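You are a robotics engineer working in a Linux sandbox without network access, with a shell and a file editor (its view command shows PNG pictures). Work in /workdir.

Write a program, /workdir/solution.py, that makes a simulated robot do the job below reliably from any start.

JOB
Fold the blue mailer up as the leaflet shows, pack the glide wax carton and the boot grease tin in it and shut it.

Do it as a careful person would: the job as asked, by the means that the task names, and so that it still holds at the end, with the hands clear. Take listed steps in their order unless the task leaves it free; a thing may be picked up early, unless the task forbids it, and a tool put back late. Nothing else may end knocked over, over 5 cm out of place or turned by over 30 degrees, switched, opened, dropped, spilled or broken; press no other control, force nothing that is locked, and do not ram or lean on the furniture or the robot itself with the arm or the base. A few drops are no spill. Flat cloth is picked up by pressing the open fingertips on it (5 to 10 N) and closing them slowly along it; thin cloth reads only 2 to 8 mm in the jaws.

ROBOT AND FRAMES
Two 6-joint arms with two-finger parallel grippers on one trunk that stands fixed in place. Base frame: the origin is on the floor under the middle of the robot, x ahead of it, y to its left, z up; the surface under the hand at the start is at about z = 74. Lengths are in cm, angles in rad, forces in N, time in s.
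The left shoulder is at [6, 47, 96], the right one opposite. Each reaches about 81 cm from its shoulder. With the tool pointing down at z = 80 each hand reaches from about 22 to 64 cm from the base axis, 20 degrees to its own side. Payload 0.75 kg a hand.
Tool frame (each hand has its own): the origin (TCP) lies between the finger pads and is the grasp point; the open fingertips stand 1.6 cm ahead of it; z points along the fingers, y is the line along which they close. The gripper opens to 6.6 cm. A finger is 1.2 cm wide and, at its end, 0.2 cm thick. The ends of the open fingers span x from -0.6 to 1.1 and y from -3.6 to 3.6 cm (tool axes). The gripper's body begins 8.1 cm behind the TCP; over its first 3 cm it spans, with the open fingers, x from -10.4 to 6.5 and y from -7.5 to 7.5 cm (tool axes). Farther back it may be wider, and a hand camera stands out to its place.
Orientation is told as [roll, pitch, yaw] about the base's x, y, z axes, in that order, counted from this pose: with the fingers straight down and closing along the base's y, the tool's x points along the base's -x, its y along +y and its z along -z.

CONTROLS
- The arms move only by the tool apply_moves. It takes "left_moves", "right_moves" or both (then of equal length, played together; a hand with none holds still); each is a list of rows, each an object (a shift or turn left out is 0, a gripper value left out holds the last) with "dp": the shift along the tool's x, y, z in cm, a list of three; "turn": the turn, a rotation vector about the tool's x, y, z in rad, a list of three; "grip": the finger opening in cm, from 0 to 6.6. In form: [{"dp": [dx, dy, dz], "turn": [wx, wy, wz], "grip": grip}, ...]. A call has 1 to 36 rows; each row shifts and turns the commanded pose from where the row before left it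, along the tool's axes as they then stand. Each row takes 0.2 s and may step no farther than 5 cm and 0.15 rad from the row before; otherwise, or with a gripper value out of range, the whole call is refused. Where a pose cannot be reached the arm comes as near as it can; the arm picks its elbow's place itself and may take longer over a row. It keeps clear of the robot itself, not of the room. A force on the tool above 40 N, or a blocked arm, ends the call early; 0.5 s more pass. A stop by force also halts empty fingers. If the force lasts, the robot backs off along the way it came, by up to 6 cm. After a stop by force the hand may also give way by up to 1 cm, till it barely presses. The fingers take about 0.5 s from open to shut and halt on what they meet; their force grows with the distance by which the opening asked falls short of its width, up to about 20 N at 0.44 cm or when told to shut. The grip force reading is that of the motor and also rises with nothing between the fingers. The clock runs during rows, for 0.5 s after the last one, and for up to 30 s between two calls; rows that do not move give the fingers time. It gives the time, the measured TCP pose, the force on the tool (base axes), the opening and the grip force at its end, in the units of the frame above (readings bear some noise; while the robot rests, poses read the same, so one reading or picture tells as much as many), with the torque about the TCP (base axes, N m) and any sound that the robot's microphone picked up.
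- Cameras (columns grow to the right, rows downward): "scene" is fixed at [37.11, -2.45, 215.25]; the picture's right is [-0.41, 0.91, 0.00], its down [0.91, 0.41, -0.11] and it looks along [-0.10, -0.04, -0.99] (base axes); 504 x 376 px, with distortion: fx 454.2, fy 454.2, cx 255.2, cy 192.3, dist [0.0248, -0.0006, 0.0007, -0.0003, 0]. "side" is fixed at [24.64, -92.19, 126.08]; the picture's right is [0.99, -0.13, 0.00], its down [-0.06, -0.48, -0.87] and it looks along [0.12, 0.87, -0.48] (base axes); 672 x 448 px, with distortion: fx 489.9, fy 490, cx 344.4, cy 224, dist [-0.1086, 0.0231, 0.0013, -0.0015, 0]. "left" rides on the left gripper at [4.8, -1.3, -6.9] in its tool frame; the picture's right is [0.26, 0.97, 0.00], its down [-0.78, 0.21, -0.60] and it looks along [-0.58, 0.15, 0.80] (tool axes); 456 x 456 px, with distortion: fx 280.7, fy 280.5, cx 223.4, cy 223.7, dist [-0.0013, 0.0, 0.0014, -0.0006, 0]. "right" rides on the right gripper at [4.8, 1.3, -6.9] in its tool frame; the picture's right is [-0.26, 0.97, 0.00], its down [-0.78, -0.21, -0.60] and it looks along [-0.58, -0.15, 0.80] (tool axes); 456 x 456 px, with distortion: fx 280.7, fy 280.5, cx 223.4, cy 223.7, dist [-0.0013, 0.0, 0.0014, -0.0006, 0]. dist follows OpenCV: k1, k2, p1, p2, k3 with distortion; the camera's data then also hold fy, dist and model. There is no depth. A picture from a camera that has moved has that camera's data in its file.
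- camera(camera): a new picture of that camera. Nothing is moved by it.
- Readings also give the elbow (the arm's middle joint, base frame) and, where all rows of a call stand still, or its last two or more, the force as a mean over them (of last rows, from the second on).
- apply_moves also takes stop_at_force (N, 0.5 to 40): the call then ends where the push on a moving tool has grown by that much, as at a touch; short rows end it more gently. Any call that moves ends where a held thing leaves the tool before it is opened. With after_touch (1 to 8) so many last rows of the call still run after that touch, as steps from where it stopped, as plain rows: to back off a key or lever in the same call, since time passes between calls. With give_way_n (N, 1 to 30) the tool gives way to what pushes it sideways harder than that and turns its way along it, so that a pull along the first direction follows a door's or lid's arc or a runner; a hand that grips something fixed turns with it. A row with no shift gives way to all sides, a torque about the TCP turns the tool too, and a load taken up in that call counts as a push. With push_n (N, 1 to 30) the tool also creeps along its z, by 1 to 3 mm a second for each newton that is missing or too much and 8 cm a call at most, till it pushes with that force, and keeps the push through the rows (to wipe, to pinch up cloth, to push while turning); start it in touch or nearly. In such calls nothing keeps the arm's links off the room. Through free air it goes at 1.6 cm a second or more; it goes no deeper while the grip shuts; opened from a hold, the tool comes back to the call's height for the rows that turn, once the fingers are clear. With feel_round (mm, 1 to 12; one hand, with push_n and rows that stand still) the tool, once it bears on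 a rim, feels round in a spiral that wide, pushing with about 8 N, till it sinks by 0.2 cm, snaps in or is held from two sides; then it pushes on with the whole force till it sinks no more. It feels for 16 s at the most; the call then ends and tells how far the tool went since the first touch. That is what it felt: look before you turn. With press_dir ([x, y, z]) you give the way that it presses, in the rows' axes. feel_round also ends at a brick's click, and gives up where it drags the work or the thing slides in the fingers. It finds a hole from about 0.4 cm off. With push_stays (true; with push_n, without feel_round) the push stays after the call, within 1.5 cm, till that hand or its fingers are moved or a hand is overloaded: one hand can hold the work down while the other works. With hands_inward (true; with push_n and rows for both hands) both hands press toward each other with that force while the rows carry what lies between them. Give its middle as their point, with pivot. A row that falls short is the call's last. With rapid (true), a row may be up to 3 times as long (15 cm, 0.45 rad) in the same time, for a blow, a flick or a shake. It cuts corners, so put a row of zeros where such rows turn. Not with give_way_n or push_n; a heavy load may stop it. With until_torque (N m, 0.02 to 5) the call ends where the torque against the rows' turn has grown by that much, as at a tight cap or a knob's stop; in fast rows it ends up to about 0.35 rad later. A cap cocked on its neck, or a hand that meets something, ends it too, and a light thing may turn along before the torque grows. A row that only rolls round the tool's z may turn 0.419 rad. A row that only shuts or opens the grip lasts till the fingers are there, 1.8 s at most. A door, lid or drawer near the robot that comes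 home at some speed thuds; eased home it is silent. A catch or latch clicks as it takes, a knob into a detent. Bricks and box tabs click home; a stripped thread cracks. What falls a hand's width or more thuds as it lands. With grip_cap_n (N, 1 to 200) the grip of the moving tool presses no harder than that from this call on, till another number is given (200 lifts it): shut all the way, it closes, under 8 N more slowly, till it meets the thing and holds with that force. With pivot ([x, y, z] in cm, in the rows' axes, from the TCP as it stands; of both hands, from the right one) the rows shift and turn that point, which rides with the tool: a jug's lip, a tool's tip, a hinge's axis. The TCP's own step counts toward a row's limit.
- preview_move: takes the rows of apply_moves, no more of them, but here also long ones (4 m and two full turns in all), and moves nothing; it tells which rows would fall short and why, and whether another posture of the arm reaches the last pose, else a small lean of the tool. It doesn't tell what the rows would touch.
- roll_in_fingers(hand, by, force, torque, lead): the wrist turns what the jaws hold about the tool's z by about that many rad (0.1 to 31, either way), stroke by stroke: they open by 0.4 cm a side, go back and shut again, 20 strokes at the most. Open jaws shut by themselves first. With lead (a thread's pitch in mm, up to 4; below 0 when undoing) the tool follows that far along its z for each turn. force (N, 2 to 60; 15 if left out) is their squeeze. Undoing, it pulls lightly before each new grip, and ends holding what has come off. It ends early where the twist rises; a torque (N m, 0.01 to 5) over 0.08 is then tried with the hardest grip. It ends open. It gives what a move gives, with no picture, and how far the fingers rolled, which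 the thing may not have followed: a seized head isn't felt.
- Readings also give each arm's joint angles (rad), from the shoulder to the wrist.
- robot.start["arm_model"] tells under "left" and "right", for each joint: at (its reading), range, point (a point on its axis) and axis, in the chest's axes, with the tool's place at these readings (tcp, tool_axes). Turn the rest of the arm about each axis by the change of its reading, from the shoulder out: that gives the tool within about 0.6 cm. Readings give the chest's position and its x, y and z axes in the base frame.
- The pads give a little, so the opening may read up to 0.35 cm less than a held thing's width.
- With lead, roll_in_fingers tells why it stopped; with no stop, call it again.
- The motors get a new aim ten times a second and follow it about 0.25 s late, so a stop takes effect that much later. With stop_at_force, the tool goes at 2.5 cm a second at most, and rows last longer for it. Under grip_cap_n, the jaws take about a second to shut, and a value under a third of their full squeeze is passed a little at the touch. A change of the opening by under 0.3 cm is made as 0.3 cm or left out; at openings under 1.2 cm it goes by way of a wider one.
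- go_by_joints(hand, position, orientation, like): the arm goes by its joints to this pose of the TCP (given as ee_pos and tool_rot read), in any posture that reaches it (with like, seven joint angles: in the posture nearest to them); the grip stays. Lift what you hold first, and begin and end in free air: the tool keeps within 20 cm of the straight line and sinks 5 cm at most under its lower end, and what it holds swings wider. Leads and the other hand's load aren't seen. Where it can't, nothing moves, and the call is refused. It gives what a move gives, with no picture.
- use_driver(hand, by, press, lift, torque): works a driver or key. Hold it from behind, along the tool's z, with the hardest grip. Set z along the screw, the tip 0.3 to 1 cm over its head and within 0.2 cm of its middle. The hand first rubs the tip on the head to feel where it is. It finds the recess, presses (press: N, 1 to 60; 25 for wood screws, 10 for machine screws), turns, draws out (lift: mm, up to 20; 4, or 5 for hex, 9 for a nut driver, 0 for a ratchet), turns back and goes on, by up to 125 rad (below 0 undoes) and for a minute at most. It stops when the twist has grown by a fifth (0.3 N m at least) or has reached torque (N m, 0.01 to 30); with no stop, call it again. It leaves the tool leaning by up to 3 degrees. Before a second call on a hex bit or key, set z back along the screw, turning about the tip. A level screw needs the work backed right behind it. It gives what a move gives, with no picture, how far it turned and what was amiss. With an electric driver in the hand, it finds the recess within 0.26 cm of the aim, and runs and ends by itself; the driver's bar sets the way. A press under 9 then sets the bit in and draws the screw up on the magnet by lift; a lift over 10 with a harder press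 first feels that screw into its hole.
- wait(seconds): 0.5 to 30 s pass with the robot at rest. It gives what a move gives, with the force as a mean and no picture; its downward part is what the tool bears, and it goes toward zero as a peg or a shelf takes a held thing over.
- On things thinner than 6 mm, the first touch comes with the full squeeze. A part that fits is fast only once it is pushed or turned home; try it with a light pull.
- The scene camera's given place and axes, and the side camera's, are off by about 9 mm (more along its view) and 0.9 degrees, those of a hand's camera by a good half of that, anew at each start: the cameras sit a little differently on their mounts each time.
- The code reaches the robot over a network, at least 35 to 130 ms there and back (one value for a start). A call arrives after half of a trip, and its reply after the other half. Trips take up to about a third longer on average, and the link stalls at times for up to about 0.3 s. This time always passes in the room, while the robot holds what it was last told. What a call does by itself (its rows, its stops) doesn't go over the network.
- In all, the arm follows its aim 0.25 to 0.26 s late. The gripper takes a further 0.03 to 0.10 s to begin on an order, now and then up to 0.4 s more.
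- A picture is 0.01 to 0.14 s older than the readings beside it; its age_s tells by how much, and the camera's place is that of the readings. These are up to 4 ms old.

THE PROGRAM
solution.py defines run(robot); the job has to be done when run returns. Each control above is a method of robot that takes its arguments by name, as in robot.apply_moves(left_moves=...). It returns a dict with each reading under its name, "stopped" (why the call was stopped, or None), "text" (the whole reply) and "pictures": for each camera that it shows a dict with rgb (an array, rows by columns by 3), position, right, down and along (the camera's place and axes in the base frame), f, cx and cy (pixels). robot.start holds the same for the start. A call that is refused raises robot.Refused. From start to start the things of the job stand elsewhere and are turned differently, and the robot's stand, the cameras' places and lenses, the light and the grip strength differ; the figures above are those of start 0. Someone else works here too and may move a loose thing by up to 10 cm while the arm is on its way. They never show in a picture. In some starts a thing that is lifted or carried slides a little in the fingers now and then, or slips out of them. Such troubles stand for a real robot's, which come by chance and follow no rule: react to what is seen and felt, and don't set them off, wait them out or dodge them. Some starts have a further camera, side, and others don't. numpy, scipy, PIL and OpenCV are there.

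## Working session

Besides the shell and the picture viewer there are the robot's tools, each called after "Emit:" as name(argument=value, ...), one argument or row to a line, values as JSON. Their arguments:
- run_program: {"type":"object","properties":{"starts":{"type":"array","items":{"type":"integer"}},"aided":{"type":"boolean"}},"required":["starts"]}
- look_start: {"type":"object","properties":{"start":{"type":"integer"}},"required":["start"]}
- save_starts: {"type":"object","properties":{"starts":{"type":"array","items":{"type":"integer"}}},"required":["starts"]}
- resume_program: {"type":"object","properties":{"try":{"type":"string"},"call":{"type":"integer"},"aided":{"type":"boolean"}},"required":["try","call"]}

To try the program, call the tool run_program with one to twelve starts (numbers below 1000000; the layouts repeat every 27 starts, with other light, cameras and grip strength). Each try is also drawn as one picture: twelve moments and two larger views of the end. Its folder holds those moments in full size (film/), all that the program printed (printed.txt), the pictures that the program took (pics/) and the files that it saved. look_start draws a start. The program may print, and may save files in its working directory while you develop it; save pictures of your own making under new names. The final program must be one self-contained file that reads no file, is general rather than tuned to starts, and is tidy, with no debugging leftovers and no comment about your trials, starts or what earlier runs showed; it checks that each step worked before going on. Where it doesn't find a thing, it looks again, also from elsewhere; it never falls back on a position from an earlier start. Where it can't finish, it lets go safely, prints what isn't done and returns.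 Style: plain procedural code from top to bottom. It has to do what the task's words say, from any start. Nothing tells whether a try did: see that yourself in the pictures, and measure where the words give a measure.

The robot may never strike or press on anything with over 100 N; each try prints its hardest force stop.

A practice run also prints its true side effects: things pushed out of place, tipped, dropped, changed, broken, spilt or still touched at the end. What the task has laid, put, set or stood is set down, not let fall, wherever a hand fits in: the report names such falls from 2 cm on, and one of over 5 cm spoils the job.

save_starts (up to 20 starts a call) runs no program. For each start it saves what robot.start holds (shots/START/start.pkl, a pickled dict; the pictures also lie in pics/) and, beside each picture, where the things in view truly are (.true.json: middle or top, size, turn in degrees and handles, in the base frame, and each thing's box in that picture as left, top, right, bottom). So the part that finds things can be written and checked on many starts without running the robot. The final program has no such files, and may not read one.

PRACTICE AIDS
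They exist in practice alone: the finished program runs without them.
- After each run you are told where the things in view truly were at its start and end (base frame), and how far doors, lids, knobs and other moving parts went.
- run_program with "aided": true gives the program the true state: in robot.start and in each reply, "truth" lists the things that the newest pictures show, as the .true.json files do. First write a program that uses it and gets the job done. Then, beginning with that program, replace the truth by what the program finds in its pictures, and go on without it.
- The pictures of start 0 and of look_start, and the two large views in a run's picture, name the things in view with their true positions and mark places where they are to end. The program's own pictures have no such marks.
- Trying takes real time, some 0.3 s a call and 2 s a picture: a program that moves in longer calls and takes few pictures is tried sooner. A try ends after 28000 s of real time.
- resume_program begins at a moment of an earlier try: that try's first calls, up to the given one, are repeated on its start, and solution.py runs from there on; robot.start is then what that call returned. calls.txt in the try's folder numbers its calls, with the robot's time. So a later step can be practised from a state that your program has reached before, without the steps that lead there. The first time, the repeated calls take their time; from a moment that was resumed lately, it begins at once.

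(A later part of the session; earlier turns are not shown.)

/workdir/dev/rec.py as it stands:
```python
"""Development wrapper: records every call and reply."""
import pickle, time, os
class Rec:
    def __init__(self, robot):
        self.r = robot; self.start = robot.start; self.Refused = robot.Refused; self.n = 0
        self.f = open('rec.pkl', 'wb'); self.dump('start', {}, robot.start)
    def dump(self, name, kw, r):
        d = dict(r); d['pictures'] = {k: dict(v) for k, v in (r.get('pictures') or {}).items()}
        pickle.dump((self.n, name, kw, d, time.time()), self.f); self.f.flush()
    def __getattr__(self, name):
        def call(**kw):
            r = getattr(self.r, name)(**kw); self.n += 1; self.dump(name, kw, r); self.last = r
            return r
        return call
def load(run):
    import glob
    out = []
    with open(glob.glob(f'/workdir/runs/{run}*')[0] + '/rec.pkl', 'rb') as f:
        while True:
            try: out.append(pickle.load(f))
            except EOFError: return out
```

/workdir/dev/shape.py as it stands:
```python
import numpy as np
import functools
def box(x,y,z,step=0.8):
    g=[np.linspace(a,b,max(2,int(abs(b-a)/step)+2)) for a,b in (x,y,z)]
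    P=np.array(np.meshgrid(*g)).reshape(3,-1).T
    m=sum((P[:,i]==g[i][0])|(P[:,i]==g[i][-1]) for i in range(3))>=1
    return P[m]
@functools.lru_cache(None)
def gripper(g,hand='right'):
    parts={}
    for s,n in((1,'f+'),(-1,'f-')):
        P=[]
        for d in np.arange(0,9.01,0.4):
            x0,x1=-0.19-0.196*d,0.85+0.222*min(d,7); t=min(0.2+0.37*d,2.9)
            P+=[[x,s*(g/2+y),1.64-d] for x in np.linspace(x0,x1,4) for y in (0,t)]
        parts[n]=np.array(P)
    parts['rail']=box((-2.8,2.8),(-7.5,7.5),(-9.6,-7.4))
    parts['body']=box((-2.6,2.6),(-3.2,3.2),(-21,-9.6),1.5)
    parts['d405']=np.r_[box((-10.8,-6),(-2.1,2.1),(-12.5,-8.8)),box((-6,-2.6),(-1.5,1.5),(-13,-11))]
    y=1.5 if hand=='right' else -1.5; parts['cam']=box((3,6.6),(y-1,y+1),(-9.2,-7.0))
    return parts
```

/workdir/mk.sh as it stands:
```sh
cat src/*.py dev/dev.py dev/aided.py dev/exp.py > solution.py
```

```bash
cd /workdir && cat src/f_steps.py src/g_lid.py src/h_run.py
```

```text
# ---------------------------------------------------------------- walls and ears

LINED_UP = np.array([27.5, -2.5, 0.17])


def line_up():
    """Drag the flat blank to where both hands reach it well."""
    for _ in range(3):
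        off = S['place'] - LINED_UP
        if np.linalg.norm(off[:2]) < 2 and abs(off[2]) < 0.1:
            return
        ahead, first, paths = np.clip(31 - S['place'][0], 3, 8), S['place'], {}

        def on_blank(h, z=CARD):
            R = about(EX, -SIDE[h] * 16) @ DOWN
            return to_world(turn([0, 0, -(first[2] + LINED_UP[2]) / 2]) @ [ahead, SIDE[h] * 8, z]) - R @ TIP, R, 0
        for h in HANDS:
            come(h, on_blank(h, 1.5))
            touch_down(h)
        for h in HANDS:
            S['place'] = first
            paths[h] = joint_path(h, carried(lambda part: pressed(h, on_blank(h), 8), LINED_UP), 1.0)
        n = max(len(path) for path in paths.values())
        play({h: [path[i * len(path) // n] for i in range(n)] for h, path in paths.items()}); sh('dragged', 'right')
        for h in HANDS:
            leave(h)
        stand_by('left', 90)
        observe('right')
    raise Trouble('the blank does not slide into place')


def bend_back_ear(h, top, seconds):
    s, name, wall = SIDE[h], h + ' back ear', S['angles']['back']

    def at(a, w=3.8):
        return stance(h, spot(name, 8.5, s * (9 + w), 0, **{name: a}), np.interp(a, [50, 90], [48, 30]), wall / 4, grip=3, finger=1)
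    first = max(S['angles'][name] - 14, 7 if wall < 15 else -14)
    come(h, at(first, 6.6), back=4)
    settle(h, 0.15)
    go(h, at(first), step=0.6); sh('under', h, s)
    go(h, *[at(a) for a in sweep(first, top)], step=0.6); sh('top', h, s)
    pause(seconds)
    go(h, *[at(a) for a in sweep(top, 60)], step=1)
    leave(h, 3)


def raise_first_ear(h):
    """With the other hand pinning the blank, lift the back ear off the table and fold it upright."""
    s, name = SIDE[h], h + ' back ear'
    hold(OTHER[h], 5, 3, 20)
    observe(h)
    for force in (12, 14, 10, 16, 12, 18):
        if S['angles'][name] < 5:
            lift_edge(h, np.array([8.6, s * 14.2, 0]), [0, -s, 0], 5.2, 34, force, lean=5, finger=1)
            leave(h, 3)
            observe(h, {name: 10})
        if S['angles'][name] >= 5:
            bend_back_ear(h, 150, 3)
            observe(h, {name: 85})
        if S['angles'][name] > 70:
            leave(OTHER[h])
            return
    raise Trouble('the back ear does not lift')


def on_back_ear(h, wall, grip=0, lead=-25, lift=0):
    """The hand on the upright back ear, as a handle for the back wall."""
    name = h + ' back ear'
    point = spot(name, 9.2, SIDE[h] * 12.4, CARD / 2, back=wall, rock=0, lift=lift, **{name: 90})
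    return stance(h, point, 0, wall + lead, 0, grip, deep=2)


def take(h, stop_at, what, back=6):
    """Pinch card at the stop that stop_at gives; after a miss, look again."""
    for _ in range(3):
        come(h, stop_at(), back)
        if pinch(h):
            return
        let_go(h, 4, back)
        observe(h)
    raise Trouble('the %s hand cannot get hold of the %s' % (h, what))


def regrip_back_ear(h, lead):
    set_grip(h, 2.5)
    observe(OTHER[h])
    go(h, on_back_ear(h, S['angles']['back'], 2.5, lead), step=1)
    if not pinch(h):
        let_go(h, 4)
        observe(h)
        take(h, lambda: on_back_ear(h, S['angles']['back'], 4.5, lead), 'back ear')


def raise_back_wall(h):
    """Give the back wall's crease its first bend, by the ear."""
    observe(OTHER[h])
    take(h, lambda: on_back_ear(h, S['angles']['back'], 4.5, 0), 'back ear', 7)
    slide_to(h, [27.5, 0, 0])
    regrip_back_ear(h, -25)
    go(h, *[pressed(h, on_back_ear(h, b), b / 10) for b in sweep(5, 66)], step=0.5); mm('wall', h)
    pause(3)
    go(h, *[pressed(h, on_back_ear(h, b), (b - 34) / 6) for b in sweep(60, 34)], step=0.7); mm('down', h)
    S['angles']['back'] = 28
    slide_to(h, [30, 0, 0])


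def rock_blank(h):
    """Tip the blank over its back wall's crease, so that its front comes off the table."""
    regrip_back_ear(h, -5)
    wall = S['angles']['back']
    go(h, *[on_back_ear(h, b, lead=-5) for b in sweep(wall, 12)], step=0.7)
    go(h, *carried(lambda part: on_back_ear(h, 12 - 22 * part, lead=-5, lift=4 * part), [28.5, 0, 0]), step=0.7); mm('rocked', h)
    observe(OTHER[h], dict(rock=wall + 10, lift=4))


def on_front_wall(h, wall, grip=0, lag=0, roll=90, **changed):
    """The hand on the front wall, its fingers square to it but for a lag."""
    point = spot('front', -11.2, SIDE[h] * 6, CARD / 2, front=wall, **changed)
    return stance(h, point, 12 if roll > 0 else 20, 90 - wall - dict(S['angles'], **changed).get('rock', 0) - lag, roll, grip, deep=1.64 if roll > 0 else 3)


def raise_front_wall(h):
    """Take the front wall over from the other hand's rocking, set the blank down and bend the wall well over."""
    o = OTHER[h]
    take(h, lambda: on_front_wall(h, 0, 5, 55 - S['angles']['rock']), 'front wall'); mm('pinched', h)
    rocked = S['angles']['rock']
    set_grip(o, 3)
    leave(o)
    stand_by(o, 90)
    S['angles'].update(rock=0, lift=0)

    def lowered(part):
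        stop = on_front_wall(h, 55 - rocked + (35 + rocked) * part, rock=rocked * (1 - part), lift=max(0, 4 - 12 * part))
        return pressed(h, stop, 5 * part ** 2)
    go(h, *carried(lowered, [29, 0, 0]), step=0.6); mm('down', h); assume(F=110)
    go(h, *[pressed(h, on_front_wall(h, a), 6) for a in sweep(95, 145)], step=0.5); mm('over', h)
    pause(5)
    go(h, *[pressed(h, on_front_wall(h, a), (a - 80) / 11) for a in sweep(140, 80)], step=0.7); mm('back', h); assume(F=82)
    slide_to(h, [35.5, 0, 0])
    go(h, pressed(h, on_front_wall(h, 82), 4), step=0.5); mm('slid', h)
    observe(o, dict(front=82, back=24))


def fold_front_ear(h, roll):
    name = h + ' front ear'

    def at(a, off=1.3):
        return stance(h, spot(name, -8.8, SIDE[h] * 12.5, CARD / 2 - off, **{name: a}), 22, 0, roll)
    first = S['angles'][name]
    come(h, at(first, 2.6), back=5)
    settle(h, 0.25)
    go(h, *[at(a) for a in sweep(first, 155)], step=0.7); sh('ear', h)
    pause(15)
    go(h, *[at(a) for a in sweep(150, 80)], step=1)
    leave(h, 5)
    observe(h, {name: 86})


def fix_front_wall(h):
    take(h, lambda: on_front_wall(h, S['angles']['front'], 3, roll=-90), 'front wall', 5)
    go(h, pressed(h, on_front_wall(h, 83, roll=-90), 7), step=0.5)


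def on_ear_end(h, wall, lead, grip=0):
    """The hand on the far end of the folded back ear."""
    name = h + ' back ear'
    point = spot(name, 6.7, SIDE[h] * 12.9, CARD / 2, back=wall, **{name: 90})
    return stance(h, point, 0, wall + lead, 180, grip)


def stand_back_wall(h):
    """Draw the back wall upright by its ear, in several pulls; the hand ends holding it there."""
    for pull in range(5):
        wall = S['angles']['back']
        lead, top = -18 - wall, min(88, wall + 49)
        take(h, lambda: on_ear_end(h, S['angles']['back'], lead, 4), 'back ear', 5)
        go(h, *[pressed(h, on_ear_end(h, b, lead), 2 + b / 20) for b in sweep(wall, top)], step=0.5); mm('wall', h)
        if top == 88:
            S['angles']['back'] = 88
            return
        pause(3 + 5 * pull)
        go(h, *[on_ear_end(h, b, lead) for b in sweep(top, 0.6 * top - 5)], step=0.7)
        let_go(h, 2.5, 5)
        observe(h, dict(back=0.6 * (top - 10)))
    raise Trouble('the back wall does not stand up')


def rolled(h, stop, angle):
    """A stop of the holding hand, with the mailer rolled up about the bottom's edge on that hand's side."""
    A, edge = about(blank_axes()[:, 0], -SIDE[h] * angle), to_world([0, SIDE[h] * 9.4, 0])
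    return edge + A @ (stop[0] - edge), A @ stop[1], stop[2]


def start_side(h, u=-3.5, tilt=11):
    """While the other hand tips the mailer, get a finger under the side and bend it up once."""
    s, o, name = SIDE[h], OTHER[h], h + ' outer'

    def at(a, grip=0):
        point = spot(h + ' inner', u, s * 19.9, 0 if grip else CARD / 2, **{name: a})
        R = about(blank_axes()[:, 0], -s * min(55, 90 - a)) @ stance(h, point, 0, tilt)[1]
        return to_world(point + [0, 0, 0.8 * (a < 1)]) - R @ (TIP + [0, s * grip / 2, 0]), R, grip
    firm = here(o)
    level = (*pose(o), 0)
    for tip in (7, 9, 11):
        go(o, level, rolled(o, level, tip), step=0.3); sh('rolled', o)
        come(h, at(0, 5.5), back=6); sh('under', h, s)
        go(o, level, firm, step=0.3)
        go(h, *[at(a, 5.5) for a in sweep(5, 30)], *[at(33, grip) for grip in (4.5, 3.5, 2.5, 1.5, 0)], step=0.6)
        held = 0.08 < set_grip(h, 0) < 0.7; sh('pinched', h)
        if held:
            go(h, *[at(a) for a in sweep(40, 88)], step=0.6); sh('up', h)
            pause(3)
            go(h, *[at(a) for a in sweep(85, 48)], step=0.8)
        let_go(h, 2.5, 5)
        observe(h, {name: 44 * held})
        if S['angles'][name] > 30:
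            return
    raise Trouble('the %s side does not lift' % h)


def on_side(h, lean=0, grip=0, z=1.1):
    """The fingers astride the rolled side wall, low down."""
    return stance(h, [-0.8, SIDE[h] * (9.5 if grip else 9.05), z], lean, 9, 180, grip, -1)


def roll_side(h, u=-0.8, tilt=9):
    """Stand the side up and roll its inner wall over and down, to a finger's width from shut."""
    s, name = SIDE[h], h + ' outer'

    def on_edge(a, off=0.0):
        point = spot(h + ' inner', u, s * 22.45, -off, **{name: a, h + ' top': 0, h + ' inner': 0})
        return (*stance(h, point, np.interp(a, [45, 85], [14, 25]), tilt, 180, 8.5, 1, 2.2)[:2], 6.5)

    def face(a, r):
        """Where the inner fingertip lies on the inner wall, as (d, z), once that has turned by a."""
        top, a = np.radians(min(a, 90)), np.radians(a)
        return (np.array([9.33, 6.45]) + 0.67 * np.array([-np.sin(top), np.cos(top)])
                + r * np.array([-np.sin(a), np.cos(a)]) + 0.2 * np.array([np.cos(a), np.sin(a)]))

    def on_face(a):
        d, z = face(a, np.interp(a, [20, 90], [4.3, 4.9]))
        return stance(h, [u, s * d, z], 25, tilt, 180, 6.5, 1)

    def astride(a):
        span = face(a, np.interp(a, [120, 180], [4.9, 5.1])) - [9.5, 1.35]
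        return stance(h, [u, s * 9.5, 1.35], np.degrees(np.arctan2(span[1], -span[0])), tilt, 180, np.linalg.norm(span), -1)
    first = S['angles'][name] - 12
    come(h, moved(on_edge(first), [0, s * 1.0, 0]), back=6)
    settle(h, 0.2)
    go(h, *[on_edge(a) for a in sweep(first, 85)], step=0.6); sh('upright', h, s); assume(**{h[0] + 'ow': 90})
    go(h, *[on_face(a) for a in sweep(10, 85)], step=0.5); sh('face', h, s); assume(**{h[0] + 'wt': 85})
    go(h, *[on_face(a) for a in sweep(90, 115)], step=0.5); sh('face', h, s); assume(**{h[0] + 'iw': 25})
    go(h, *[astride(a) for a in sweep(122, 152, 3)], step=0.4); sh('close', h, -s); assume(**{h[0] + 'iw': 90})
    pause(10)
    S['angles'].update({name: 90, h + ' top': 80, h + ' inner': 99})


def shut_side(h):
    """Squeeze the inner wall against the outer one."""
    s = SIDE[h]
    for lean in (-4, -8, 0, -6):
        nudge(h, on_side(h, lean, 3.3)); sh('low', h, -s)
        off = goal_pose(h)[0] - on_side(h, lean, 3.3)[0]
        stops = [on_side(h, lean * (grip - 0.9) / 2.4, grip) for grip in np.arange(3, 0.8, -0.3)]
        go(h, *[(p + off, R, grip) for p, R, grip in stops], step=0.3); sh('in', h, -s)
        if set_grip(h, 0) > 1.1:
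            pause(10); sh('waited', h, -s)
        if S['now'][h + '_opening'] < 1.1:
            return
    raise Trouble('the %s inner wall does not shut' % h)


def press_tabs_home(h):
    """Push the inner wall down, by the friction of a light grip, until both its tabs have clicked."""
    for cap in (11, 7, 15):
        if S['clicks'] < 2:
            go(h, on_side(h), step=0.4)
            set_grip(h, 0, cap); sh('cap%d' % cap, h)
        for force in range(14, 45, 6):
            if S['clicks'] < 2 and fingertip(h)[2] > 0.5:
                go(h, pressed(h, on_side(h), force), step=0.3); sh('press%d' % force, h)
        if S['clicks'] < 2:
            go(h, on_side(h, 0, 1.5), step=0.4); sh('eased', h)
    go(h, on_side(h, z=fingertip(h)[2]), step=0.4)
    set_grip(h, 1.8)
    nudge(h, on_side(h, 0, 1.8, 1.4))
    set_grip(h, 0)
    go(h, pressed(h, on_side(h, 0, 0, 1.4), 7), step=0.4); sh('firm', h)


def lock_side(h):
    observe(h)
    start_side(h)
    S['clicks'] = 0
    roll_side(h)
    shut_side(h)
    press_tabs_home(h)


# ---------------------------------------------------------------- the lid

def hold_lid(h):
    take(h, lambda: stance(h, spot('lid', 16.4, SIDE[h] * 6.8, CARD / 2), 75, 0, 90, 3.5), 'lid', 10)


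def on_flap(h, angle, grip=0):
    return stance(h, spot('flap', 26.9, SIDE[h] * 5.2, CARD / 2, flap=angle), 82, angle, -90, grip)


def bend_flap(h):
    """Bend the flap only so far that it keeps the spring with which it holds the lid shut."""
    take(h, lambda: on_flap(h, S['angles']['flap'], 4), 'flap', 7)
    go(h, *[on_flap(h, a) for a in sweep(S['angles']['flap'] + 5, 112)], step=0.5); sh('112', h)
    go(h, *[on_flap(h, a) for a in sweep(105, 58)], step=0.8); assume(T=58)
    let_go(h, 2.5, 6)
    observe(h, dict(flap=56))


def on_wing(h, angle, off=0.0):
    """The hand's front finger on the back of the lid's wing, the other one clear behind the lid."""
    name = h + ' wing'
    tip = spot(name, 17.9, SIDE[h] * 12.4, -off - np.interp(angle, [0, 60], [0.6, 0]), **{name: angle})
    lid = spot('lid', 20, 0, 0)[0]
    return stance(h, tip, 75, 0, 90, np.clip(lid + np.interp(angle, [130, 170], [0.9, 0.1]) - tip[0], 1.5, OPEN), -1)


def squeeze_wing(h):
    """Fold the wing flat on the lid and hold it there."""
    for _ in range(3):
        first = S['angles'][h + ' wing']
        come(h, on_wing(h, first, 1.3), back=8)
        settle(h, 0.2)
        go(h, *[on_wing(h, a) for a in sweep(first, 168, 5)], step=0.5); assume(**{h[0] + 'lw': 172})
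        if 0.45 < set_grip(h, 0) < 1.3:
            return
        ease_off_wing(h)
        observe(h)
    raise Trouble('the %s wing does not fold' % h)


def ease_off_wing(h):
    go(h, *[on_wing(h, a) for a in sweep(165, 95, 5)], step=0.6); assume(**{h[0] + 'lw': 103})
    leave(h, 8)


def on_corner(h, lid, grip=0, flap=112):
    """The fingers astride the corner between the lid and its folded flap."""
    tips = spot('lid', 19.5, SIDE[h] * 2, 0, lid=lid), spot('flap', 26.3, SIDE[h] * 2, 0, lid=lid, flap=flap)
    return stance(h, np.mean(tips, 0), np.interp(lid, [0, 45], [30, 5]), lid - 90 + flap / 2, 90, grip)


def shut_lid(h):
    first, flap = S['angles']['lid'], S['angles']['flap']

    def on_flap_back(a, off=0.0):
        return stance(h, spot('flap', 26.3, SIDE[h] * 2, -off, flap=a), 30, first - 34, 90, np.interp(a, [60, 110], [5.4, 4.4]), -1)
    travel(h, moved(on_flap_back(flap, 3), [0, SIDE[h] * 16, 0]))
    go(h, on_flap_back(flap, 3), on_flap_back(flap, 1), step=1.2)
    settle(h, 0.2)
    go(h, *[on_flap_back(a) for a in sweep(flap, 108, 5)], step=0.4); sh('flap', h)
    set_grip(h, 0, 12); sh('corner', h)
    for lo, hi in ((first, 50), (55, 70)):
        go(h, *[pressed(h, on_corner(h, a), 5) for a in sweep(lo, hi, 4)], step=0.6); sh('lid%d' % hi, h)
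    assume(L=70)

    def on_lid(a, tilt, grip):
        return stance(h, spot('lid', 19.7, SIDE[h] * 2, 0, lid=a), 5, tilt, 90, grip, 1)
    width = S['now'][h + '_opening']
    go(h, pressed(h, on_lid(72, 36, width + 0.5), 5), pressed(h, on_lid(75, 20, 4.6), 5), step=0.4, grip_cap_n=200); sh('rolled', h)
    go(h, *[pressed(h, on_lid(a, 1.3 * (90 - a), 4.6), 5) for a in sweep(77, 90, 4)], step=0.3); sh('90', h)
    go(h, pressed(h, on_lid(90, 0, 4.6), 12), step=0.3); sh('press', h)
    pause(30)
    leave(h)


# ---------------------------------------------------------------- the job

def get_ready():
    for h in HANDS:
        stand_by(h, 90)
    find_blank()
    survey()


def clear_table():
    for h in HANDS:
        set_aside(h)
    observe('right')
    line_up()


def raise_walls():
    raise_first_ear('right'); save('ear')
    raise_back_wall('right')
    rock_blank('right')
    raise_front_wall('left')


def fold_ears():
    fold_front_ear('right', 0)
    fix_front_wall('right')
    let_go('left')
    observe('left')
    bend_back_ear('left', 150, 2)
    observe('left', {'left back ear': 85}); save('lbe')
    stand_back_wall('left')
    let_go('right')


def lock_sides():
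    lock_side('right'); save('right')
    let_go('left')
    observe('left')
    fold_front_ear('left', 180)
    lock_side('left')
    let_go('right', 2.5, 8)
    stand_by('right', 90)
    let_go('left', 2.5, 8)
    observe('left', dict(front=89.5, back=90))


def pack_things():
    for h in HANDS:
        pack(h)
        observe(h)


def fold_lid():
    hold_lid('right')
    observe('left')
    bend_flap('left')
    squeeze_wing('left')
    pause(5)
    let_go('right', 3.5, 10)
    observe('right')
    squeeze_wing('right')
    pause(12)
    for h in HANDS:
        ease_off_wing(h)
        stand_by(h, 90)
    observe('left', {'left wing': 103, 'right wing': 103})


def shut_mailer():
    shut_lid('left')
    observe('left', dict(lid=91, flap=88))


STEPS = [get_ready, clear_table, raise_walls, fold_ears, lock_sides, pack_things, fold_lid, shut_mailer]
```

```bash
cd /workdir && cat dev/dev.py dev/aided.py dev/exp.py
```

```text
# ------------------------------------------------ development only
import sys, pickle, os
sys.path.insert(0, '/workdir/dev')
from rec import Rec
def log(*a):
    with open('log.txt', 'a') as f: print(S['robot'].n, ' '.join(map(str, a)).replace(', ', ',').replace('.0,', ',').replace('.0]', ']'), file=f)
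def rr(a, n=2): return np.round(a, n).tolist()
SHORT = {'front wall': 'F', 'back wall': 'B', 'lid': 'L', 'tuck flap': 'T', 'blue mailer': 'M'}
TR = {}; QUIET = set()
def truth():
    r = getattr(S['robot'], 'last', None) if 'last' in S['robot'].__dict__ else S['robot'].start
    for t in r.get('truth') or []:
        n = t['name'].replace('blue mailer ', '')
        TR[SHORT.get(n) or ''.join(w[0] for w in n.split())] = dict(t, n=S['robot'].n)
    return TR
def angles():
    T = truth(); m = T['M']
    return 'M%s,%d%s ' % (m['centre'][:2], m['yaw'] + 90, ',t%d' % m['tilt'] if m['tilt'] else '') + ' '.join('%s=%d%s' % (n, round(t['now']), '' if t['n'] == S['robot'].n else '?') for n, t in sorted(T.items()) if abs(t.get('now', 0)) > 0.9 and n not in QUIET)
def true_place():
    T = truth(); m = T['M']; a = np.radians(m['yaw'] + 90)
    if 'low' in T and 'row' in T and T['low']['n'] == T['row']['n'] == m['n']:
        d = np.array(T['low']['pivot']) - T['row']['pivot']; a = 0.6 * (np.arctan2(d[1], d[0]) - np.pi / 2) + 0.4 * a
    return np.array([m['centre'][0], m['centre'][1], a])
def save(tag):
    pickle.dump(({k: v for k, v in S.items() if k not in ('robot', 'now')}, ARM), open('state_%s.pkl' % tag, 'wb')); log('SAVED', tag, 't', round(S['now']['t']))
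def restore(robot, run, tag):
    import glob
    s, a = pickle.load(open(glob.glob('/workdir/runs/%s*' % run)[0] + '/state_%s.pkl' % tag, 'rb'))
    S.update(s); ARM.update(a); S.update(robot=robot, now=robot.start)
def B(p):
    x, y, a = S['place']
    return turn([0, 0, -a]) @ (np.array(p) - [x, y, TABLE])
def tip(h, s=0):
    return np.array([0.3, s * S['now'][h + '_opening'] / 2, 1.64])
def snap(*names):
    names = names or ('side', 'right', 'scene')
    for n in names or ('side',):
        S['robot'].camera(camera=n)
def retruth():
    S['place'] = true_place() + S['gauge']
def sh(tag, h, s=0):
    p, R = pose(h); g, G = goal_pose(h); pt = tip(h, s)
    log(tag, rr(B(p + R @ pt)), 'e', rr(p + R @ pt - g - G @ pt, 1), 'F', rr(S['now'][h + '_ft_force'], 0), S['now'][h + '_opening'], angles(), S['now']['stopped'] or '')
NAMES = {'R': 'rock', 'F': 'front', 'B': 'back', 'L': 'lid', 'T': 'flap'}
for h_ in HANDS: NAMES.update({h_[0] + k: h_ + ' ' + n for k, n in dict(fe='front ear', be='back ear', lw='wing', ow='outer', wt='top', iw='inner').items()})
def begin(robot, run, tag):
    robot = Rec(robot); restore(robot, run, tag); snap('scene'); truth()
    return robot
FAKE = bool(os.environ.get('FAKE'))
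def assume(**k):
    if FAKE: S['angles'].update({NAMES[n]: v for n, v in k.items()})
from shape import gripper
from scipy.spatial import cKDTree
def _poly_dist(P, poly):
    a = np.array(poly, float); d = np.roll(a, -1, 0) - a
    rel = P[:, None, :2] - a; t = np.clip((rel * d).sum(-1) / (d * d).sum(-1), 0, 1)
    e = np.linalg.norm(rel - t[..., None] * d, axis=-1).min(1)
    cr = d[:, 0] * rel[..., 1] - d[:, 1] * rel[..., 0]; ins = (cr <= 1e-9).all(1) | (cr >= -1e-9).all(1)
    z = P[:, 2] - 0.15; r = (np.hypot(np.where(ins, 0, e), z) - 0.15).min()
    if ins.any() and z[ins].max() > 0 > z[ins].min(): r = min(r, -min(z[ins].max(), -z[ins].min(), e[ins].max()) - 0.15)
    return r
def _cloud(h, q, g):
    p, R = true_chain(h, q)[:2]
    p = p + EZ * max(0, 74.15 - min((p + R @ [0.3, k * g / 2, 1.64])[2] for k in (-1, 1)))
    return {k: P @ R.T + p for k, P in gripper(round(float(g), 1), h).items()}
def gaps(qs, fingers=False):
    out = {}; poses = panel_poses(S.get('angles', {})); cl = {h: _cloud(h, *qs[h]) for h in HANDS}
    for h in HANDS:
        for k, P in cl[h].items():
            if k[0] == 'f' and not fingers: continue
            Q = (P - to_world([0, 0, 0])) @ blank_axes()
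            for n, (A, t) in poses.items():
                if n != 'base' or S['angles'].get('rock'): out[h[0] + k + '/' + n] = _poly_dist((Q - t) @ A, PANELS[n][3])
            out[h[0] + k + '/table'] = Q[:, 2].min()
            out[h[0] + k + '/plate'] = np.linalg.norm(np.maximum(0, np.c_[P[:, 0] - 16.5, 4.3 - Q[:, 2], Q[:, 2] - 9.3]), axis=1).min() - 1
    lab = {h: [k for k, P in cl[h].items() for _ in P] for h in HANDS}
    d, j = cKDTree(np.vstack(list(cl['left'].values()))).query(np.vstack(list(cl['right'].values()))); i = d.argmin()
    out['h:' + lab['left'][j[i]] + '/' + lab['right'][i]] = d[i] - 0.3
    return out
_play = play
def play(paths, rest=0, **options):
    if 'angles' in S and FAKE:
        n = max(len(p) for p in paths.values()); worst = {}
        for i in sorted(set(range(0, n, 3)) | {n - 1}):
            qs = {h: paths[h][min(i, len(paths[h]) - 1)] if h in paths else (joints(h), ARM[h]['grip']) for h in HANDS}
            for k, v in gaps(qs).items():
                if (k[0] == 'h' or any(k[0] == h[0] for h in paths)) and v < worst.get(k, 0.7): worst[k] = v
        if worst: log('  near', ' '.join('%s=%.1f' % kv for kv in sorted(worst.items(), key=lambda kv: kv[1])[:3]))
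        low = min(q[4] for p in paths.values() for q, g in p)
        if low < 0.25: log('  wrist', rr(low))
    ok = _play(paths, rest, **options)
    extra = [l[-90:] for l in S['now']['text'].split('\n') if 'reach' in l or 'sound' in l or 'heard' in l or 'click' in l]
    if not ok or extra: log('  STOP' if not ok else '  note', S['now']['stopped'], extra)
    return ok
def mm(tag, h):
    R = blank_axes().T @ pose(h)[1]; sh(tag + ' t%.0f' % np.degrees(np.arctan2(R[0, 2], -R[2, 2])), h)

def fresh():
    take_reply(S['robot'].wait(seconds=0.5)); return truth()
def dump(kind, **k):
    if FAKE: return
    for v in k.get('views', []): v['rgb'] = v['rgb'].astype(np.uint8)
    with open('obs.pkl', 'ab') as f:
        pickle.dump(dict(k, kind=kind, n=S['robot'].n, S={a: b for a, b in S.items() if a not in ('robot', 'now')}, ARM=ARM, truth=dict(TR), now={a: b for a, b in S['now'].items() if a != 'pictures'}), f)
def find_blank():
    v = look('scene'); fresh(); S['place'] = true_place(); S['angles'] = {n: 0.0 for n in [*PANELS, 'rock', 'lift']}; dump('blank', views=[v])
_survey = survey
def survey():
    p = S['place']
    if FAKE:
        g = globals(); keep = g['sight_of'], g['fit_mount'], g['calibrate']
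        g.update(sight_of=lambda *a: None, fit_mount=lambda *a: (np.zeros(6), np.eye(6)), calibrate=lambda a, b, c: (c, 0))
    _survey(); S['gauge'] = S['place'] - p; log('gauge', rr(S['gauge'], 3))
    v = look('scene'); fresh(); dump('surveyed', views=[v])
def observe(h, expected={}):
    S['angles'].update(expected)
    p, R, g = lookout(h); s = SIDE[h]
    travel(h, (p, R, g)); views = [look(h), look('scene')]
    if not FAKE:
        fresh(); dump('observe', views=views, h=h, expected=expected); before = S['place']
        retruth(); S['angles'].update({NAMES[k]: t['now'] for k, t in TR.items() if k in NAMES and t['n'] >= S['robot'].n - 1})
        if S['angles']['rock']:
            S['place'] = before; S['angles']['lift'] = 4
        log('obs', h[0], angles())
def _thing(h):
    t = TR['gwc' if h == 'left' else 'bgt']
    return np.array(t['centre'][:2]) + S['gauge'][:2], np.radians((t['yaw'] + 90) % 180 - 90) if h == 'left' else 0.4
def find_thing(h):
    if FAKE: return THINGS[h].get('at') or _thing(h)
    travel(h, (np.array([30, SIDE[h] * 22, TABLE + 26]), DOWN @ about(EZ, -SIDE[h] * 40), OPEN))
    views = [look(h), look('scene')]; fresh(); dump('find', views=views, h=h); return _thing(h)
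def see_thing(h, at, yaw):
    if FAKE: return at, yaw
    views = [look(h)]; fresh(); dump('see', views=views, h=h); return _thing(h)
_put = put_down
def put_down(h, at, yaw, z):
    if FAKE: THINGS[h]['at'] = np.array(at[:2]), yaw
    return _put(h, at, yaw, z)
if FAKE:
    holds = lambda h: True
    _sg = set_grip
    def set_grip(h, g, cap=200):
        _sg(h, g, cap); S['now'][h + '_opening'] = max(g, 0.5); S['clicks'] = 2; return max(g, 0.5)
def steps(first=0, last=99):
    for step in STEPS[first:last]:
        log('==', step.__name__); step(); save(step.__name__)
def run(robot):
    set_up(Rec(robot)); truth()
    try: steps(0, int(os.environ.get("LAST", 99)))
    except Trouble as e: log('TROUBLE', e); print('TROUBLE', e); snap('side', 'scene')
```

```bash
cd /workdir && ./mk.sh && python3 dev/lay.py 2>/dev/null | head -40
```

```text
0 [32.4, -14.9] 5 carton [29.8, 22.1] [1, 37] tin [33.0, -44.3] [-2, -29] True
1 [28.4, 2.2] 10 carton [54.6, 26.4] [30, 19] tin [40.0, -29.0] [6, -33] True
2 [34.1, 10.9] 38 carton [34.7, 43.2] [20, 25] tin [52.0, -23.3] [-7, -38] True
3 [28.6, -3.8] -8 carton [33.1, 29.9] [0, 34] tin [48.2, -31.7] [23, -25] True
4 [28.8, -8.7] 24 carton [42.4, 24.0] [26, 24] tin [39.6, -47.5] [-6, -40] True
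5 [34.7, -2.7] 3 carton [32.6, 30.7] [0, 33] tin [45.3, -34.6] [9, -32] True
6 [28.4, -14.1] 30 carton [57.3, 23.0] [44, 18] tin [37.0, -44.0] [-8, -30] True
7 [28.9, -1.3] -17 carton [33.5, 30.8] [-5, 32] tin [42.6, -38.5] [24, -32] True
8 [33.9, -4.4] -18 carton [35.9, 27.5] [-8, 31] tin [43.9, -29.7] [17, -21] True
9 [23.1, -10.3] -9 carton [34.5, 23.0] [6, 35] tin [34.9, -40.9] [16, -28] True
10 [34.5, -5.7] -39 carton [37.7, 24.1] [-16, 25] tin [42.3, -40.3] [28, -22] True
11 [27.5, -2.4] -27 carton [32.0, 27.8] [-10, 29] tin [42.1, -40.5] [30, -27] True
12 [30.7, -8.0] -27 carton [30.5, 21.4] [-14, 26] tin [46.2, -36.8] [27, -19] True
13 [36.8, 0.3] -1 carton [48.6, 25.7] [11, 26] tin [44.0, -35.3] [8, -35] True
14 [34.6, 7.0] -26 carton [40.1, 37.9] [-9, 30] tin [48.3, -30.7] [29, -28] True
15 [23.9, -11.8] 3 carton [37.9, 14.7] [15, 26] tin [36.0, -32.2] [11, -21] True
16 [34.5, -8.1] -24 carton [31.6, 20.6] [-14, 25] tin [30.5, -40.8] [10, -31] True
17 [32.4, -7.9] 4 carton [40.5, 38.9] [11, 46] tin [29.6, -38.1] [-5, -30] True
18 [30.6, 2.2] -39 carton [27.4, 43.1] [-28, 30] tin [49.5, -26.9] [33, -11] True
19 [32.5, 4.2] -30 carton [40.9, 38.0] [-10, 33] tin [29.7, -31.4] [15, -32] True
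20 [31.9, -2.7] -23 carton [40.5, 44.0] [-10, 46] tin [35.4, -28.5] [13, -22] True
21 [27.2, -6.3] 6 carton [32.6, 25.2] [9, 31] tin [44.9, -51.9] [13, -47] True
22 [34.1, -3.1] 13 carton [36.3, 30.1] [10, 32] tin [28.5, -32.1] [-12, -27] True
23 [28.0, -7.3] -6 carton [36.5, 24.9] [5, 33] tin [31.6, -35.9] [7, -28] True
24 [23.2, 1.2] -2 carton [41.8, 29.1] [18, 29] tin [46.5, -15.4] [24, -16] True
25 [22.3, -3.2] 4 carton [33.2, 25.3] [13, 28] tin [31.9, -40.8] [7, -38] True
26 [34.9, -2.9] -2 carton [53.9, 16.7] [18, 20] tin [40.4, -35.0] [7, -32] True
```

Emit:
run_program(
  starts=[0,2,10,24],
  aided=true,
)

```text
start 0: the program ran to its end; ended at 452 s after 288 calls; force stops 0; side effects: coach mailer right front ear is still touched; coach mailer right back ear is still touched; picture: runs/048_start0/film.png
truly, at the start (base frame, cm): blue mailer middle [32.4, -14.9, 74.1], turned -85.0 degrees; glide wax carton middle [29.8, 22.1, 74.9], turned -142.0 degrees; blue mailer inside top [32.8, -14.8, 74.3], turned -85.0 degrees; boot grease tin middle [33.0, -44.3, 74.9], turned -34.0 degrees; blue mailer right inner wall middle [34.1, -34.2, 74.1], turned to 0.0 degrees (shut 90.0, open 0.0); blue mailer left wall top middle [31.1, 1.1, 74.1], turned to 0.0 degrees (shut 90.0, open 0.0); blue mailer left inner wall middle [30.8, 4.5, 74.1], turned to 0.0 degrees (shut 90.0, open 0.0); blue mailer right wall top middle [33.8, -30.8, 74.1], turned to 0.0 degrees (shut 90.0, open 0.0); blue mailer left outer wall middle [31.4, -2.4, 74.1], turned to -0.0 degrees (shut 90.0, open 0.0); blue mailer left back ear middle [40.1, -2.7, 74.1], turned to 0.0 degrees (shut 90.0, open 0.0); blue mailer right outer wall middle [33.5, -27.3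, 74.1], turned to -0.0 degrees (shut 90.0, open 0.0); blue mailer right back ear middle [42.1, -25.6, 74.1], turned to 0.0 degrees (shut 90.0, open 0.0); blue mailer left front ear middle [22.8, -4.2, 74.1], turned to -0.0 degrees (shut 90.0, open 0.0); blue mailer left lid wing middle [48.9, -2.9, 74.1], turned to 0.0 degrees (shut 90.0, open 0.0); blue mailer right front ear middle [24.8, -27.1, 74.1], turned to -0.0 degrees (shut 90.0, open 0.0); blue mailer back wall middle [41.2, -14.1, 74.1], turned to -0.0 degrees (shut 90.0, open 0.0)
truly, at the end (base frame, cm): blue mailer middle [28.6, 0.5, 76.9], turned -90.0 degrees; glide wax carton middle [43.7, 29.1, 74.9], turned -23.0 degrees; blue mailer inside top [29.0, 0.5, 77.1], turned -90.0 degrees; boot grease tin middle [44.3, -44.5, 74.9], turned -34.0 degrees; blue mailer right back ear middle [37.6, -8.4, 79.8], turned to 85.6 degrees (shut 90.0, open 0.0); blue mailer right lid wing middle [46.0, -10.0, 76.5], turned to 0.0 degrees (shut 90.0, open 0.0); blue mailer back wall middle [37.4, 0.5, 76.6], turned to -8.6 degrees (shut 90.0, open 0.0); blue mailer right outer wall middle [28.6, -12.0, 77.9], turned to -0.0 degrees (shut 90.0, open 0.0); blue mailer right wall top middle [28.6, -15.4, 78.1], turned to 0.3 degrees (shut 90.0, open 0.0); blue mailer lid middle [46.0, 0.5, 75.7], turned to 1.2 degrees (shut 90.0, open 0.0); blue mailer right inner wall middle [28.6, -18.8, 78.4], turned to 0.3 degrees (shut 90.0, open 0.0); blue mailer tuck flap middle [54.2, 0.4, 74.9], turned to 1.4 degrees (shut 90.0, open 0.0); blue mailer left inner wall middle [28.5, 19.9, 75.5], turned to 0.0 degrees (shut 90.0, open 0.0); blue mailer right front ear middle [20.0, -11.0, 77.3], turned to -4.0 degrees (shut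 90.0, open 0.0); blue mailer left wall top middle [28.5, 16.5, 75.8], turned to 0.1 degrees (shut 90.0, open 0.0); blue mailer left back ear middle [37.2, 12.0, 75.8], turned to 0.0 degrees (shut 90.0, open 0.0)
truly, parts that move: blue mailer right inner wall turns from 90 (shut) to 0 (open) degrees: 0 at the start, 0 to 0.3 on the way, 0.3 at the end; blue mailer left wall top turns from 90 (shut) to 0 (open) degrees: 0 at the start, 0 to 0.2 on the way, 0.1 at the end; blue mailer left inner wall turns from 90 (shut) to 0 (open) degrees: 0 at the start, 0 to 0 on the way, 0 at the end; blue mailer right wall top turns from 90 (shut) to 0 (open) degrees: 0 at the start, 0 to 0.3 on the way, 0.3 at the end; blue mailer left outer wall turns from 90 (shut) to 0 (open) degrees: -0 at the start, -0 to 0.7 on the way, 0.7 at the end; blue mailer left back ear turns from 90 (shut) to 0 (open) degrees: 0 at the start, 0 to 0.1 on the way, 0 at the end; blue mailer right outer wall turns from 90 (shut) to 0 (open) degrees: -0 at the start, -0 to -0 on the way, -0 at the end; blue mailer right back ear turns from 90 (shut) to 0 (open) degrees: 0 at the start, 0 to 149.6 on the way, 85.6 at the end
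TROUBLE the left hand cannot get hold of the front wall

start 2: the program ran to its end; ended at 311 s after 193 calls; force stops 0; side effects: none; picture: runs/048_start2/film.png
truly, at the start (base frame, cm): blue mailer middle [34.1, 10.9, 74.1], turned -52.0 degrees; glide wax carton middle [34.7, 43.2, 74.9], turned 89.0 degrees; blue mailer inside top [34.4, 11.2, 74.3], turned -52.0 degrees; boot grease tin middle [52.0, -23.3, 74.9], turned -71.0 degrees; blue mailer left lid wing middle [41.3, 30.0, 74.1], turned to 0.0 degrees (shut 90.0, open 0.0); blue mailer right front ear middle [34.5, -3.5, 74.1], turned to -0.0 degrees (shut 90.0, open 0.0); blue mailer left back ear middle [33.8, 25.3, 74.1], turned to 0.0 degrees (shut 90.0, open 0.0); blue mailer lid middle [47.8, 21.8, 74.1], turned to -0.0 degrees (shut 90.0, open 0.0); blue mailer tuck flap middle [54.3, 26.9, 74.1], turned to -0.0 degrees (shut 90.0, open 0.0); blue mailer right wall top middle [44.0, -1.6, 74.1], turned to 0.0 degrees (shut 90.0, open 0.0); blue mailer right outer wall middle [41.9, 1.1, 74.1], turned to -0.0 degrees (shut 90.0, open 0.0); blue mailer right inner wall middle [46.2, -4.3, 74.1], turned to 0.0 degrees (shut 90.0, open 0.0); blue mailer back wall middle [41.0, 16.4, 74.1], turned to -0.0 degrees (shut 90.0, open 0.0); blue mailer front wall middle [27.2, 5.5, 74.1], turned to 0.0 degrees (shut 90.0, open 0.0); blue mailer left outer wall middle [26.3, 20.7, 74.1], turned to -0.0 degrees (shut 90.0, open 0.0); blue mailer left wall top middle [24.2, 23.5, 74.1], turned to 0.0 degrees (shut 90.0, open 0.0)
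truly, at the end (base frame, cm): blue mailer middle [29.1, -2.6, 74.1], turned -73.0 degrees; glide wax carton middle [44.3, 43.0, 74.9], turned 158.0 degrees; blue mailer inside top [29.5, -2.5, 74.3], turned -73.0 degrees; boot grease tin middle [50.4, -28.7, 74.9], turned -71.0 degrees; blue mailer right inner wall middle [34.7, -21.2, 74.2], turned to -0.0 degrees (shut 90.0, open 0.0); blue mailer right wall top middle [33.7, -17.9, 74.2], turned to -0.0 degrees (shut 90.0, open 0.0); blue mailer right front ear middle [24.1, -16.1, 74.2], turned to 0.0 degrees (shut 90.0, open 0.0); blue mailer right outer wall middle [32.7, -14.6, 74.2], turned to 0.0 degrees (shut 90.0, open 0.0); blue mailer left inner wall middle [23.6, 16.0, 74.2], turned to -0.0 degrees (shut 90.0, open 0.0); blue mailer right back ear middle [40.7, -11.1, 74.2], turned to 0.0 degrees (shut 90.0, open 0.0); blue mailer left back ear middle [34.2, 10.9, 74.2], turned to 0.0 degrees (shut 90.0, open 0.0); blue mailer left wall top middle [24.6, 12.7, 74.2], turned to -0.0 degrees (shut 90.0, open 0.0); blue mailer left lid wing middle [42.9, 12.5, 74.2], turned to 0.0 degrees (shut 90.0, open 0.0); blue mailer front wall middle [20.7, -5.1, 74.2], turned to 0.0 degrees (shut 90.0, open 0.0); blue mailer left outer wall middle [25.6, 9.4, 74.2], turned to 0.0 degrees (shut 90.0, open 0.0); blue mailer right lid wing middle [48.9, -7.7, 74.2], turned to 0.0 degrees (shut 90.0, open 0.0)
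truly, parts that move: blue mailer left lid wing turns from 90 (shut) to 0 (open) degrees: 0 at the start, 0 to 0 on the way, 0 at the end; blue mailer right front ear turns from 90 (shut) to 0 (open) degrees: -0 at the start, -0 to -0 on the way, 0 at the end; blue mailer left back ear turns from 90 (shut) to 0 (open) degrees: 0 at the start, 0 to 0 on the way, 0 at the end; blue mailer lid turns from 90 (shut) to 0 (open) degrees: -0 at the start, -0 to -0 on the way, 0 at the end; blue mailer tuck flap turns from 90 (shut) to 0 (open) degrees: -0 at the start, -0 to -0 on the way, 0 at the end; blue mailer right wall top turns from 90 (shut) to 0 (open) degrees: 0 at the start, 0 to 0 on the way, -0 at the end; blue mailer right outer wall turns from 90 (shut) to 0 (open) degrees: -0 at the start, -0 to 0.1 on the way, 0 at the end; blue mailer right inner wall turns from 90 (shut) to 0 (open) degrees: 0 at the start, 0 to 0 on the way, -0 at the end
TROUBLE the blank does not slide into place

start 10: the program ran to its end; ended at 327 s after 201 calls; force stops 0; side effects: none; picture: runs/048_start10/film.png
truly, at the start (base frame, cm): blue mailer middle [34.5, -5.7, 74.1], turned -129.0 degrees; glide wax carton middle [37.7, 24.1, 74.9], turned -14.0 degrees; blue mailer inside top [34.8, -6.0, 74.3], turned -129.0 degrees; boot grease tin middle [42.3, -40.3, 74.9], turned 41.0 degrees; blue mailer right back ear middle [33.9, -20.1, 74.1], turned to 0.0 degrees (shut 90.0, open 0.0); blue mailer right lid wing middle [41.4, -24.9, 74.1], turned to 0.0 degrees (shut 90.0, open 0.0); blue mailer front wall middle [27.6, -0.2, 74.1], turned to 0.0 degrees (shut 90.0, open 0.0); blue mailer right wall top middle [24.4, -18.2, 74.1],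 turned to 0.0 degrees (shut 90.0, open 0.0); blue mailer left front ear middle [35.0, 8.6, 74.1], turned to -0.0 degrees (shut 90.0, open 0.0); blue mailer right inner wall middle [22.2, -20.8, 74.1], turned to 0.0 degrees (shut 90.0, open 0.0); blue mailer right outer wall middle [26.6, -15.4, 74.1], turned to -0.0 degrees (shut 90.0, open 0.0); blue mailer left outer wall middle [42.3, 4.0, 74.1], turned to -0.0 degrees (shut 90.0, open 0.0); blue mailer back wall middle [41.3, -11.3, 74.1], turned to -0.0 degrees (shut 90.0, open 0.0); blue mailer right front ear middle [20.5, -9.2, 74.1], turned to -0.0 degrees (shut 90.0, open 0.0); blue mailer lid middle [48.0, -16.8, 74.1], turned to -0.0 degrees (shut 90.0, open 0.0); blue mailer left wall top middle [44.5, 6.7, 74.1], turned to 0.0 degrees (shut 90.0, open 0.0)
truly, at the end (base frame, cm): blue mailer middle [30.9, -1.7, 74.1], turned -105.0 degrees; glide wax carton middle [44.3, 28.7, 74.9], turned 156.0 degrees; blue mailer inside top [31.3, -1.8, 74.3], turned -105.0 degrees; boot grease tin middle [44.2, -39.8, 74.9], turned 41.0 degrees; blue mailer right inner wall middle [25.9, -20.4, 74.2], turned to -0.0 degrees (shut 90.0, open 0.0); blue mailer right wall top middle [26.8, -17.1, 74.2], turned to 0.0 degrees (shut 90.0, open 0.0); blue mailer right outer wall middle [27.6, -13.8, 74.2], turned to 0.0 degrees (shut 90.0, open 0.0); blue mailer left inner wall middle [35.9, 17.1, 74.2], turned to -0.0 degrees (shut 90.0, open 0.0); blue mailer right back ear middle [36.3, -15.0, 74.2], turned to 0.0 degrees (shut 90.0, open 0.0); blue mailer left wall top middle [35.0, 13.8, 74.2], turned to 0.0 degrees (shut 90.0, open 0.0); blue mailer right front ear middle [19.5, -10.5, 74.2], turned to 0.0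 degrees (shut 90.0, open 0.0); blue mailer right lid wing middle [45.0, -16.4, 74.2], turned to 0.0 degrees (shut 90.0, open 0.0); blue mailer left outer wall middle [34.1, 10.4, 74.2], turned to 0.0 degrees (shut 90.0, open 0.0); blue mailer left front ear middle [25.5, 11.7, 74.2], turned to 0.0 degrees (shut 90.0, open 0.0); blue mailer left back ear middle [42.2, 7.2, 74.2], turned to 0.0 degrees (shut 90.0, open 0.0); blue mailer back wall middle [39.4, -4.0, 74.1], turned to -0.0 degrees (shut 90.0, open 0.0)
truly, parts that move: blue mailer right back ear turns from 90 (shut) to 0 (open) degrees: 0 at the start, 0 to 0 on the way, 0 at the end; blue mailer right lid wing turns from 90 (shut) to 0 (open) degrees: 0 at the start, 0 to 0 on the way, 0 at the end; blue mailer front wall turns from 90 (shut) to 0 (open) degrees: 0 at the start, 0 to 0 on the way, 0 at the end; blue mailer right wall top turns from 90 (shut) to 0 (open) degrees: 0 at the start, 0 to 0 on the way, 0 at the end; blue mailer left front ear turns from 90 (shut) to 0 (open) degrees: -0 at the start, -0 to -0 on the way, 0 at the end; blue mailer right inner wall turns from 90 (shut) to 0 (open) degrees: 0 at the start, 0 to 0 on the way, -0 at the end; blue mailer right outer wall turns from 90 (shut) to 0 (open) degrees: -0 at the start, -0 to -0 on the way, 0 at the end; blue mailer left outer wall turns from 90 (shut) to 0 (open) degrees: -0 at the start, -0 to 0.1 on the way, 0 at the end
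TROUBLE the blank does not slide into place

start 24: the program ran to its end; ended at 287 s after 188 calls; force stops 0; side effects: none; picture: runs/048_start24/film.png
truly, at the start (base frame, cm): blue mailer middle [23.2, 1.2, 74.1], turned -92.0 degrees; glide wax carton middle [41.8, 29.1, 74.9], turned 110.0 degrees; blue mailer inside top [23.6, 1.2, 74.3], turned -92.0 degrees; boot grease tin middle [46.5, -15.4, 74.9], turned 71.0 degrees; blue mailer left back ear middle [32.4, 12.3, 74.1], turned to 0.0 degrees (shut 90.0, open 0.0); blue mailer left wall top middle [23.9, 17.2, 74.1], turned to 0.0 degrees (shut 90.0, open 0.0); blue mailer left outer wall middle [23.7, 13.7, 74.1], turned to -0.0 degrees (shut 90.0, open 0.0); blue mailer left inner wall middle [24.0, 20.6, 74.1], turned to 0.0 degrees (shut 90.0, open 0.0); blue mailer left lid wing middle [41.1, 11.0, 74.1], turned to 0.0 degrees (shut 90.0, open 0.0); blue mailer right back ear middle [31.4, -10.6, 74.1], turned to 0.0 degrees (shut 90.0, open 0.0); blue mailer right outer wall middle [22.7, -11.3, 74.1], turned to -0.0 degrees (shut 90.0, open 0.0); blue mailer right wall top middle [22.5, -14.8, 74.1], turned to 0.0 degrees (shut 90.0, open 0.0); blue mailer back wall middle [32.0, 0.8, 74.1], turned to -0.0 degrees (shut 90.0, open 0.0); blue mailer left front ear middle [15.0, 13.1, 74.1], turned to -0.0 degrees (shut 90.0, open 0.0); blue mailer right inner wall middle [22.4, -18.2, 74.1], turned to 0.0 degrees (shut 90.0, open 0.0); blue mailer right lid wing middle [40.2, -10.0, 74.1], turned to 0.0 degrees (shut 90.0, open 0.0)
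truly, at the end (base frame, cm): blue mailer middle [27.3, -1.1, 74.2], turned -86.0 degrees; glide wax carton middle [44.0, 29.0, 74.9], turned -23.0 degrees; blue mailer inside top [27.7, -1.0, 74.3], turned -86.0 degrees; boot grease tin middle [47.5, -28.2, 74.9], turned 71.0 degrees; blue mailer right inner wall middle [28.7, -20.4, 74.2], turned to -0.0 degrees (shut 90.0, open 0.0); blue mailer right wall top middle [28.4, -17.0, 74.2], turned to -0.0 degrees (shut 90.0, open 0.0); blue mailer right outer wall middle [28.2, -13.5, 74.2], turned to 0.0 degrees (shut 90.0, open 0.0); blue mailer right front ear middle [19.5, -13.1, 74.2], turned to 0.0 degrees (shut 90.0, open 0.0); blue mailer left inner wall middle [26.0, 18.3, 74.2], turned to -0.0 degrees (shut 90.0, open 0.0); blue mailer right back ear middle [36.8, -11.9, 74.2], turned to 0.1 degrees (shut 90.0, open 0.0); blue mailer left wall top middle [26.2, 14.9, 74.2], turned to 0.0 degrees (shut 90.0, open 0.0); blue mailer left back ear middle [35.2, 11.0, 74.2], turned to 0.1 degrees (shut 90.0, open 0.0); blue mailer left outer wall middle [26.5, 11.4, 74.2], turned to 0.0 degrees (shut 90.0, open 0.0); blue mailer right lid wing middle [45.5, -10.3, 74.2], turned to 0.1 degrees (shut 90.0, open 0.0); blue mailer left lid wing middle [44.0, 10.7, 74.2], turned to 0.1 degrees (shut 90.0, open 0.0); blue mailer front wall middle [18.6, -1.7, 74.2], turned to 0.0 degrees (shut 90.0, open 0.0)
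truly, parts that move: blue mailer left back ear turns from 90 (shut) to 0 (open) degrees: 0 at the start, 0 to 0.1 on the way, 0.1 at the end; blue mailer left wall top turns from 90 (shut) to 0 (open) degrees: 0 at the start, 0 to 0 on the way, 0 at the end; blue mailer left outer wall turns from 90 (shut) to 0 (open) degrees: -0 at the start, -0 to -0 on the way, 0 at the end; blue mailer left inner wall turns from 90 (shut) to 0 (open) degrees: 0 at the start, 0 to 0 on the way, -0 at the end; blue mailer left lid wing turns from 90 (shut) to 0 (open) degrees: 0 at the start, 0 to 0.1 on the way, 0.1 at the end; blue mailer right back ear turns from 90 (shut) to 0 (open) degrees: 0 at the start, 0 to 0.1 on the way, 0.1 at the end; blue mailer right outer wall turns from 90 (shut) to 0 (open) degrees: -0 at the start, -0 to 0.1 on the way, 0 at the end; blue mailer right wall top turns from 90 (shut) to 0 (open) degrees: 0 at the start, 0 to 0 on the way, -0 at the end
TROUBLE the blank does not slide into place
```

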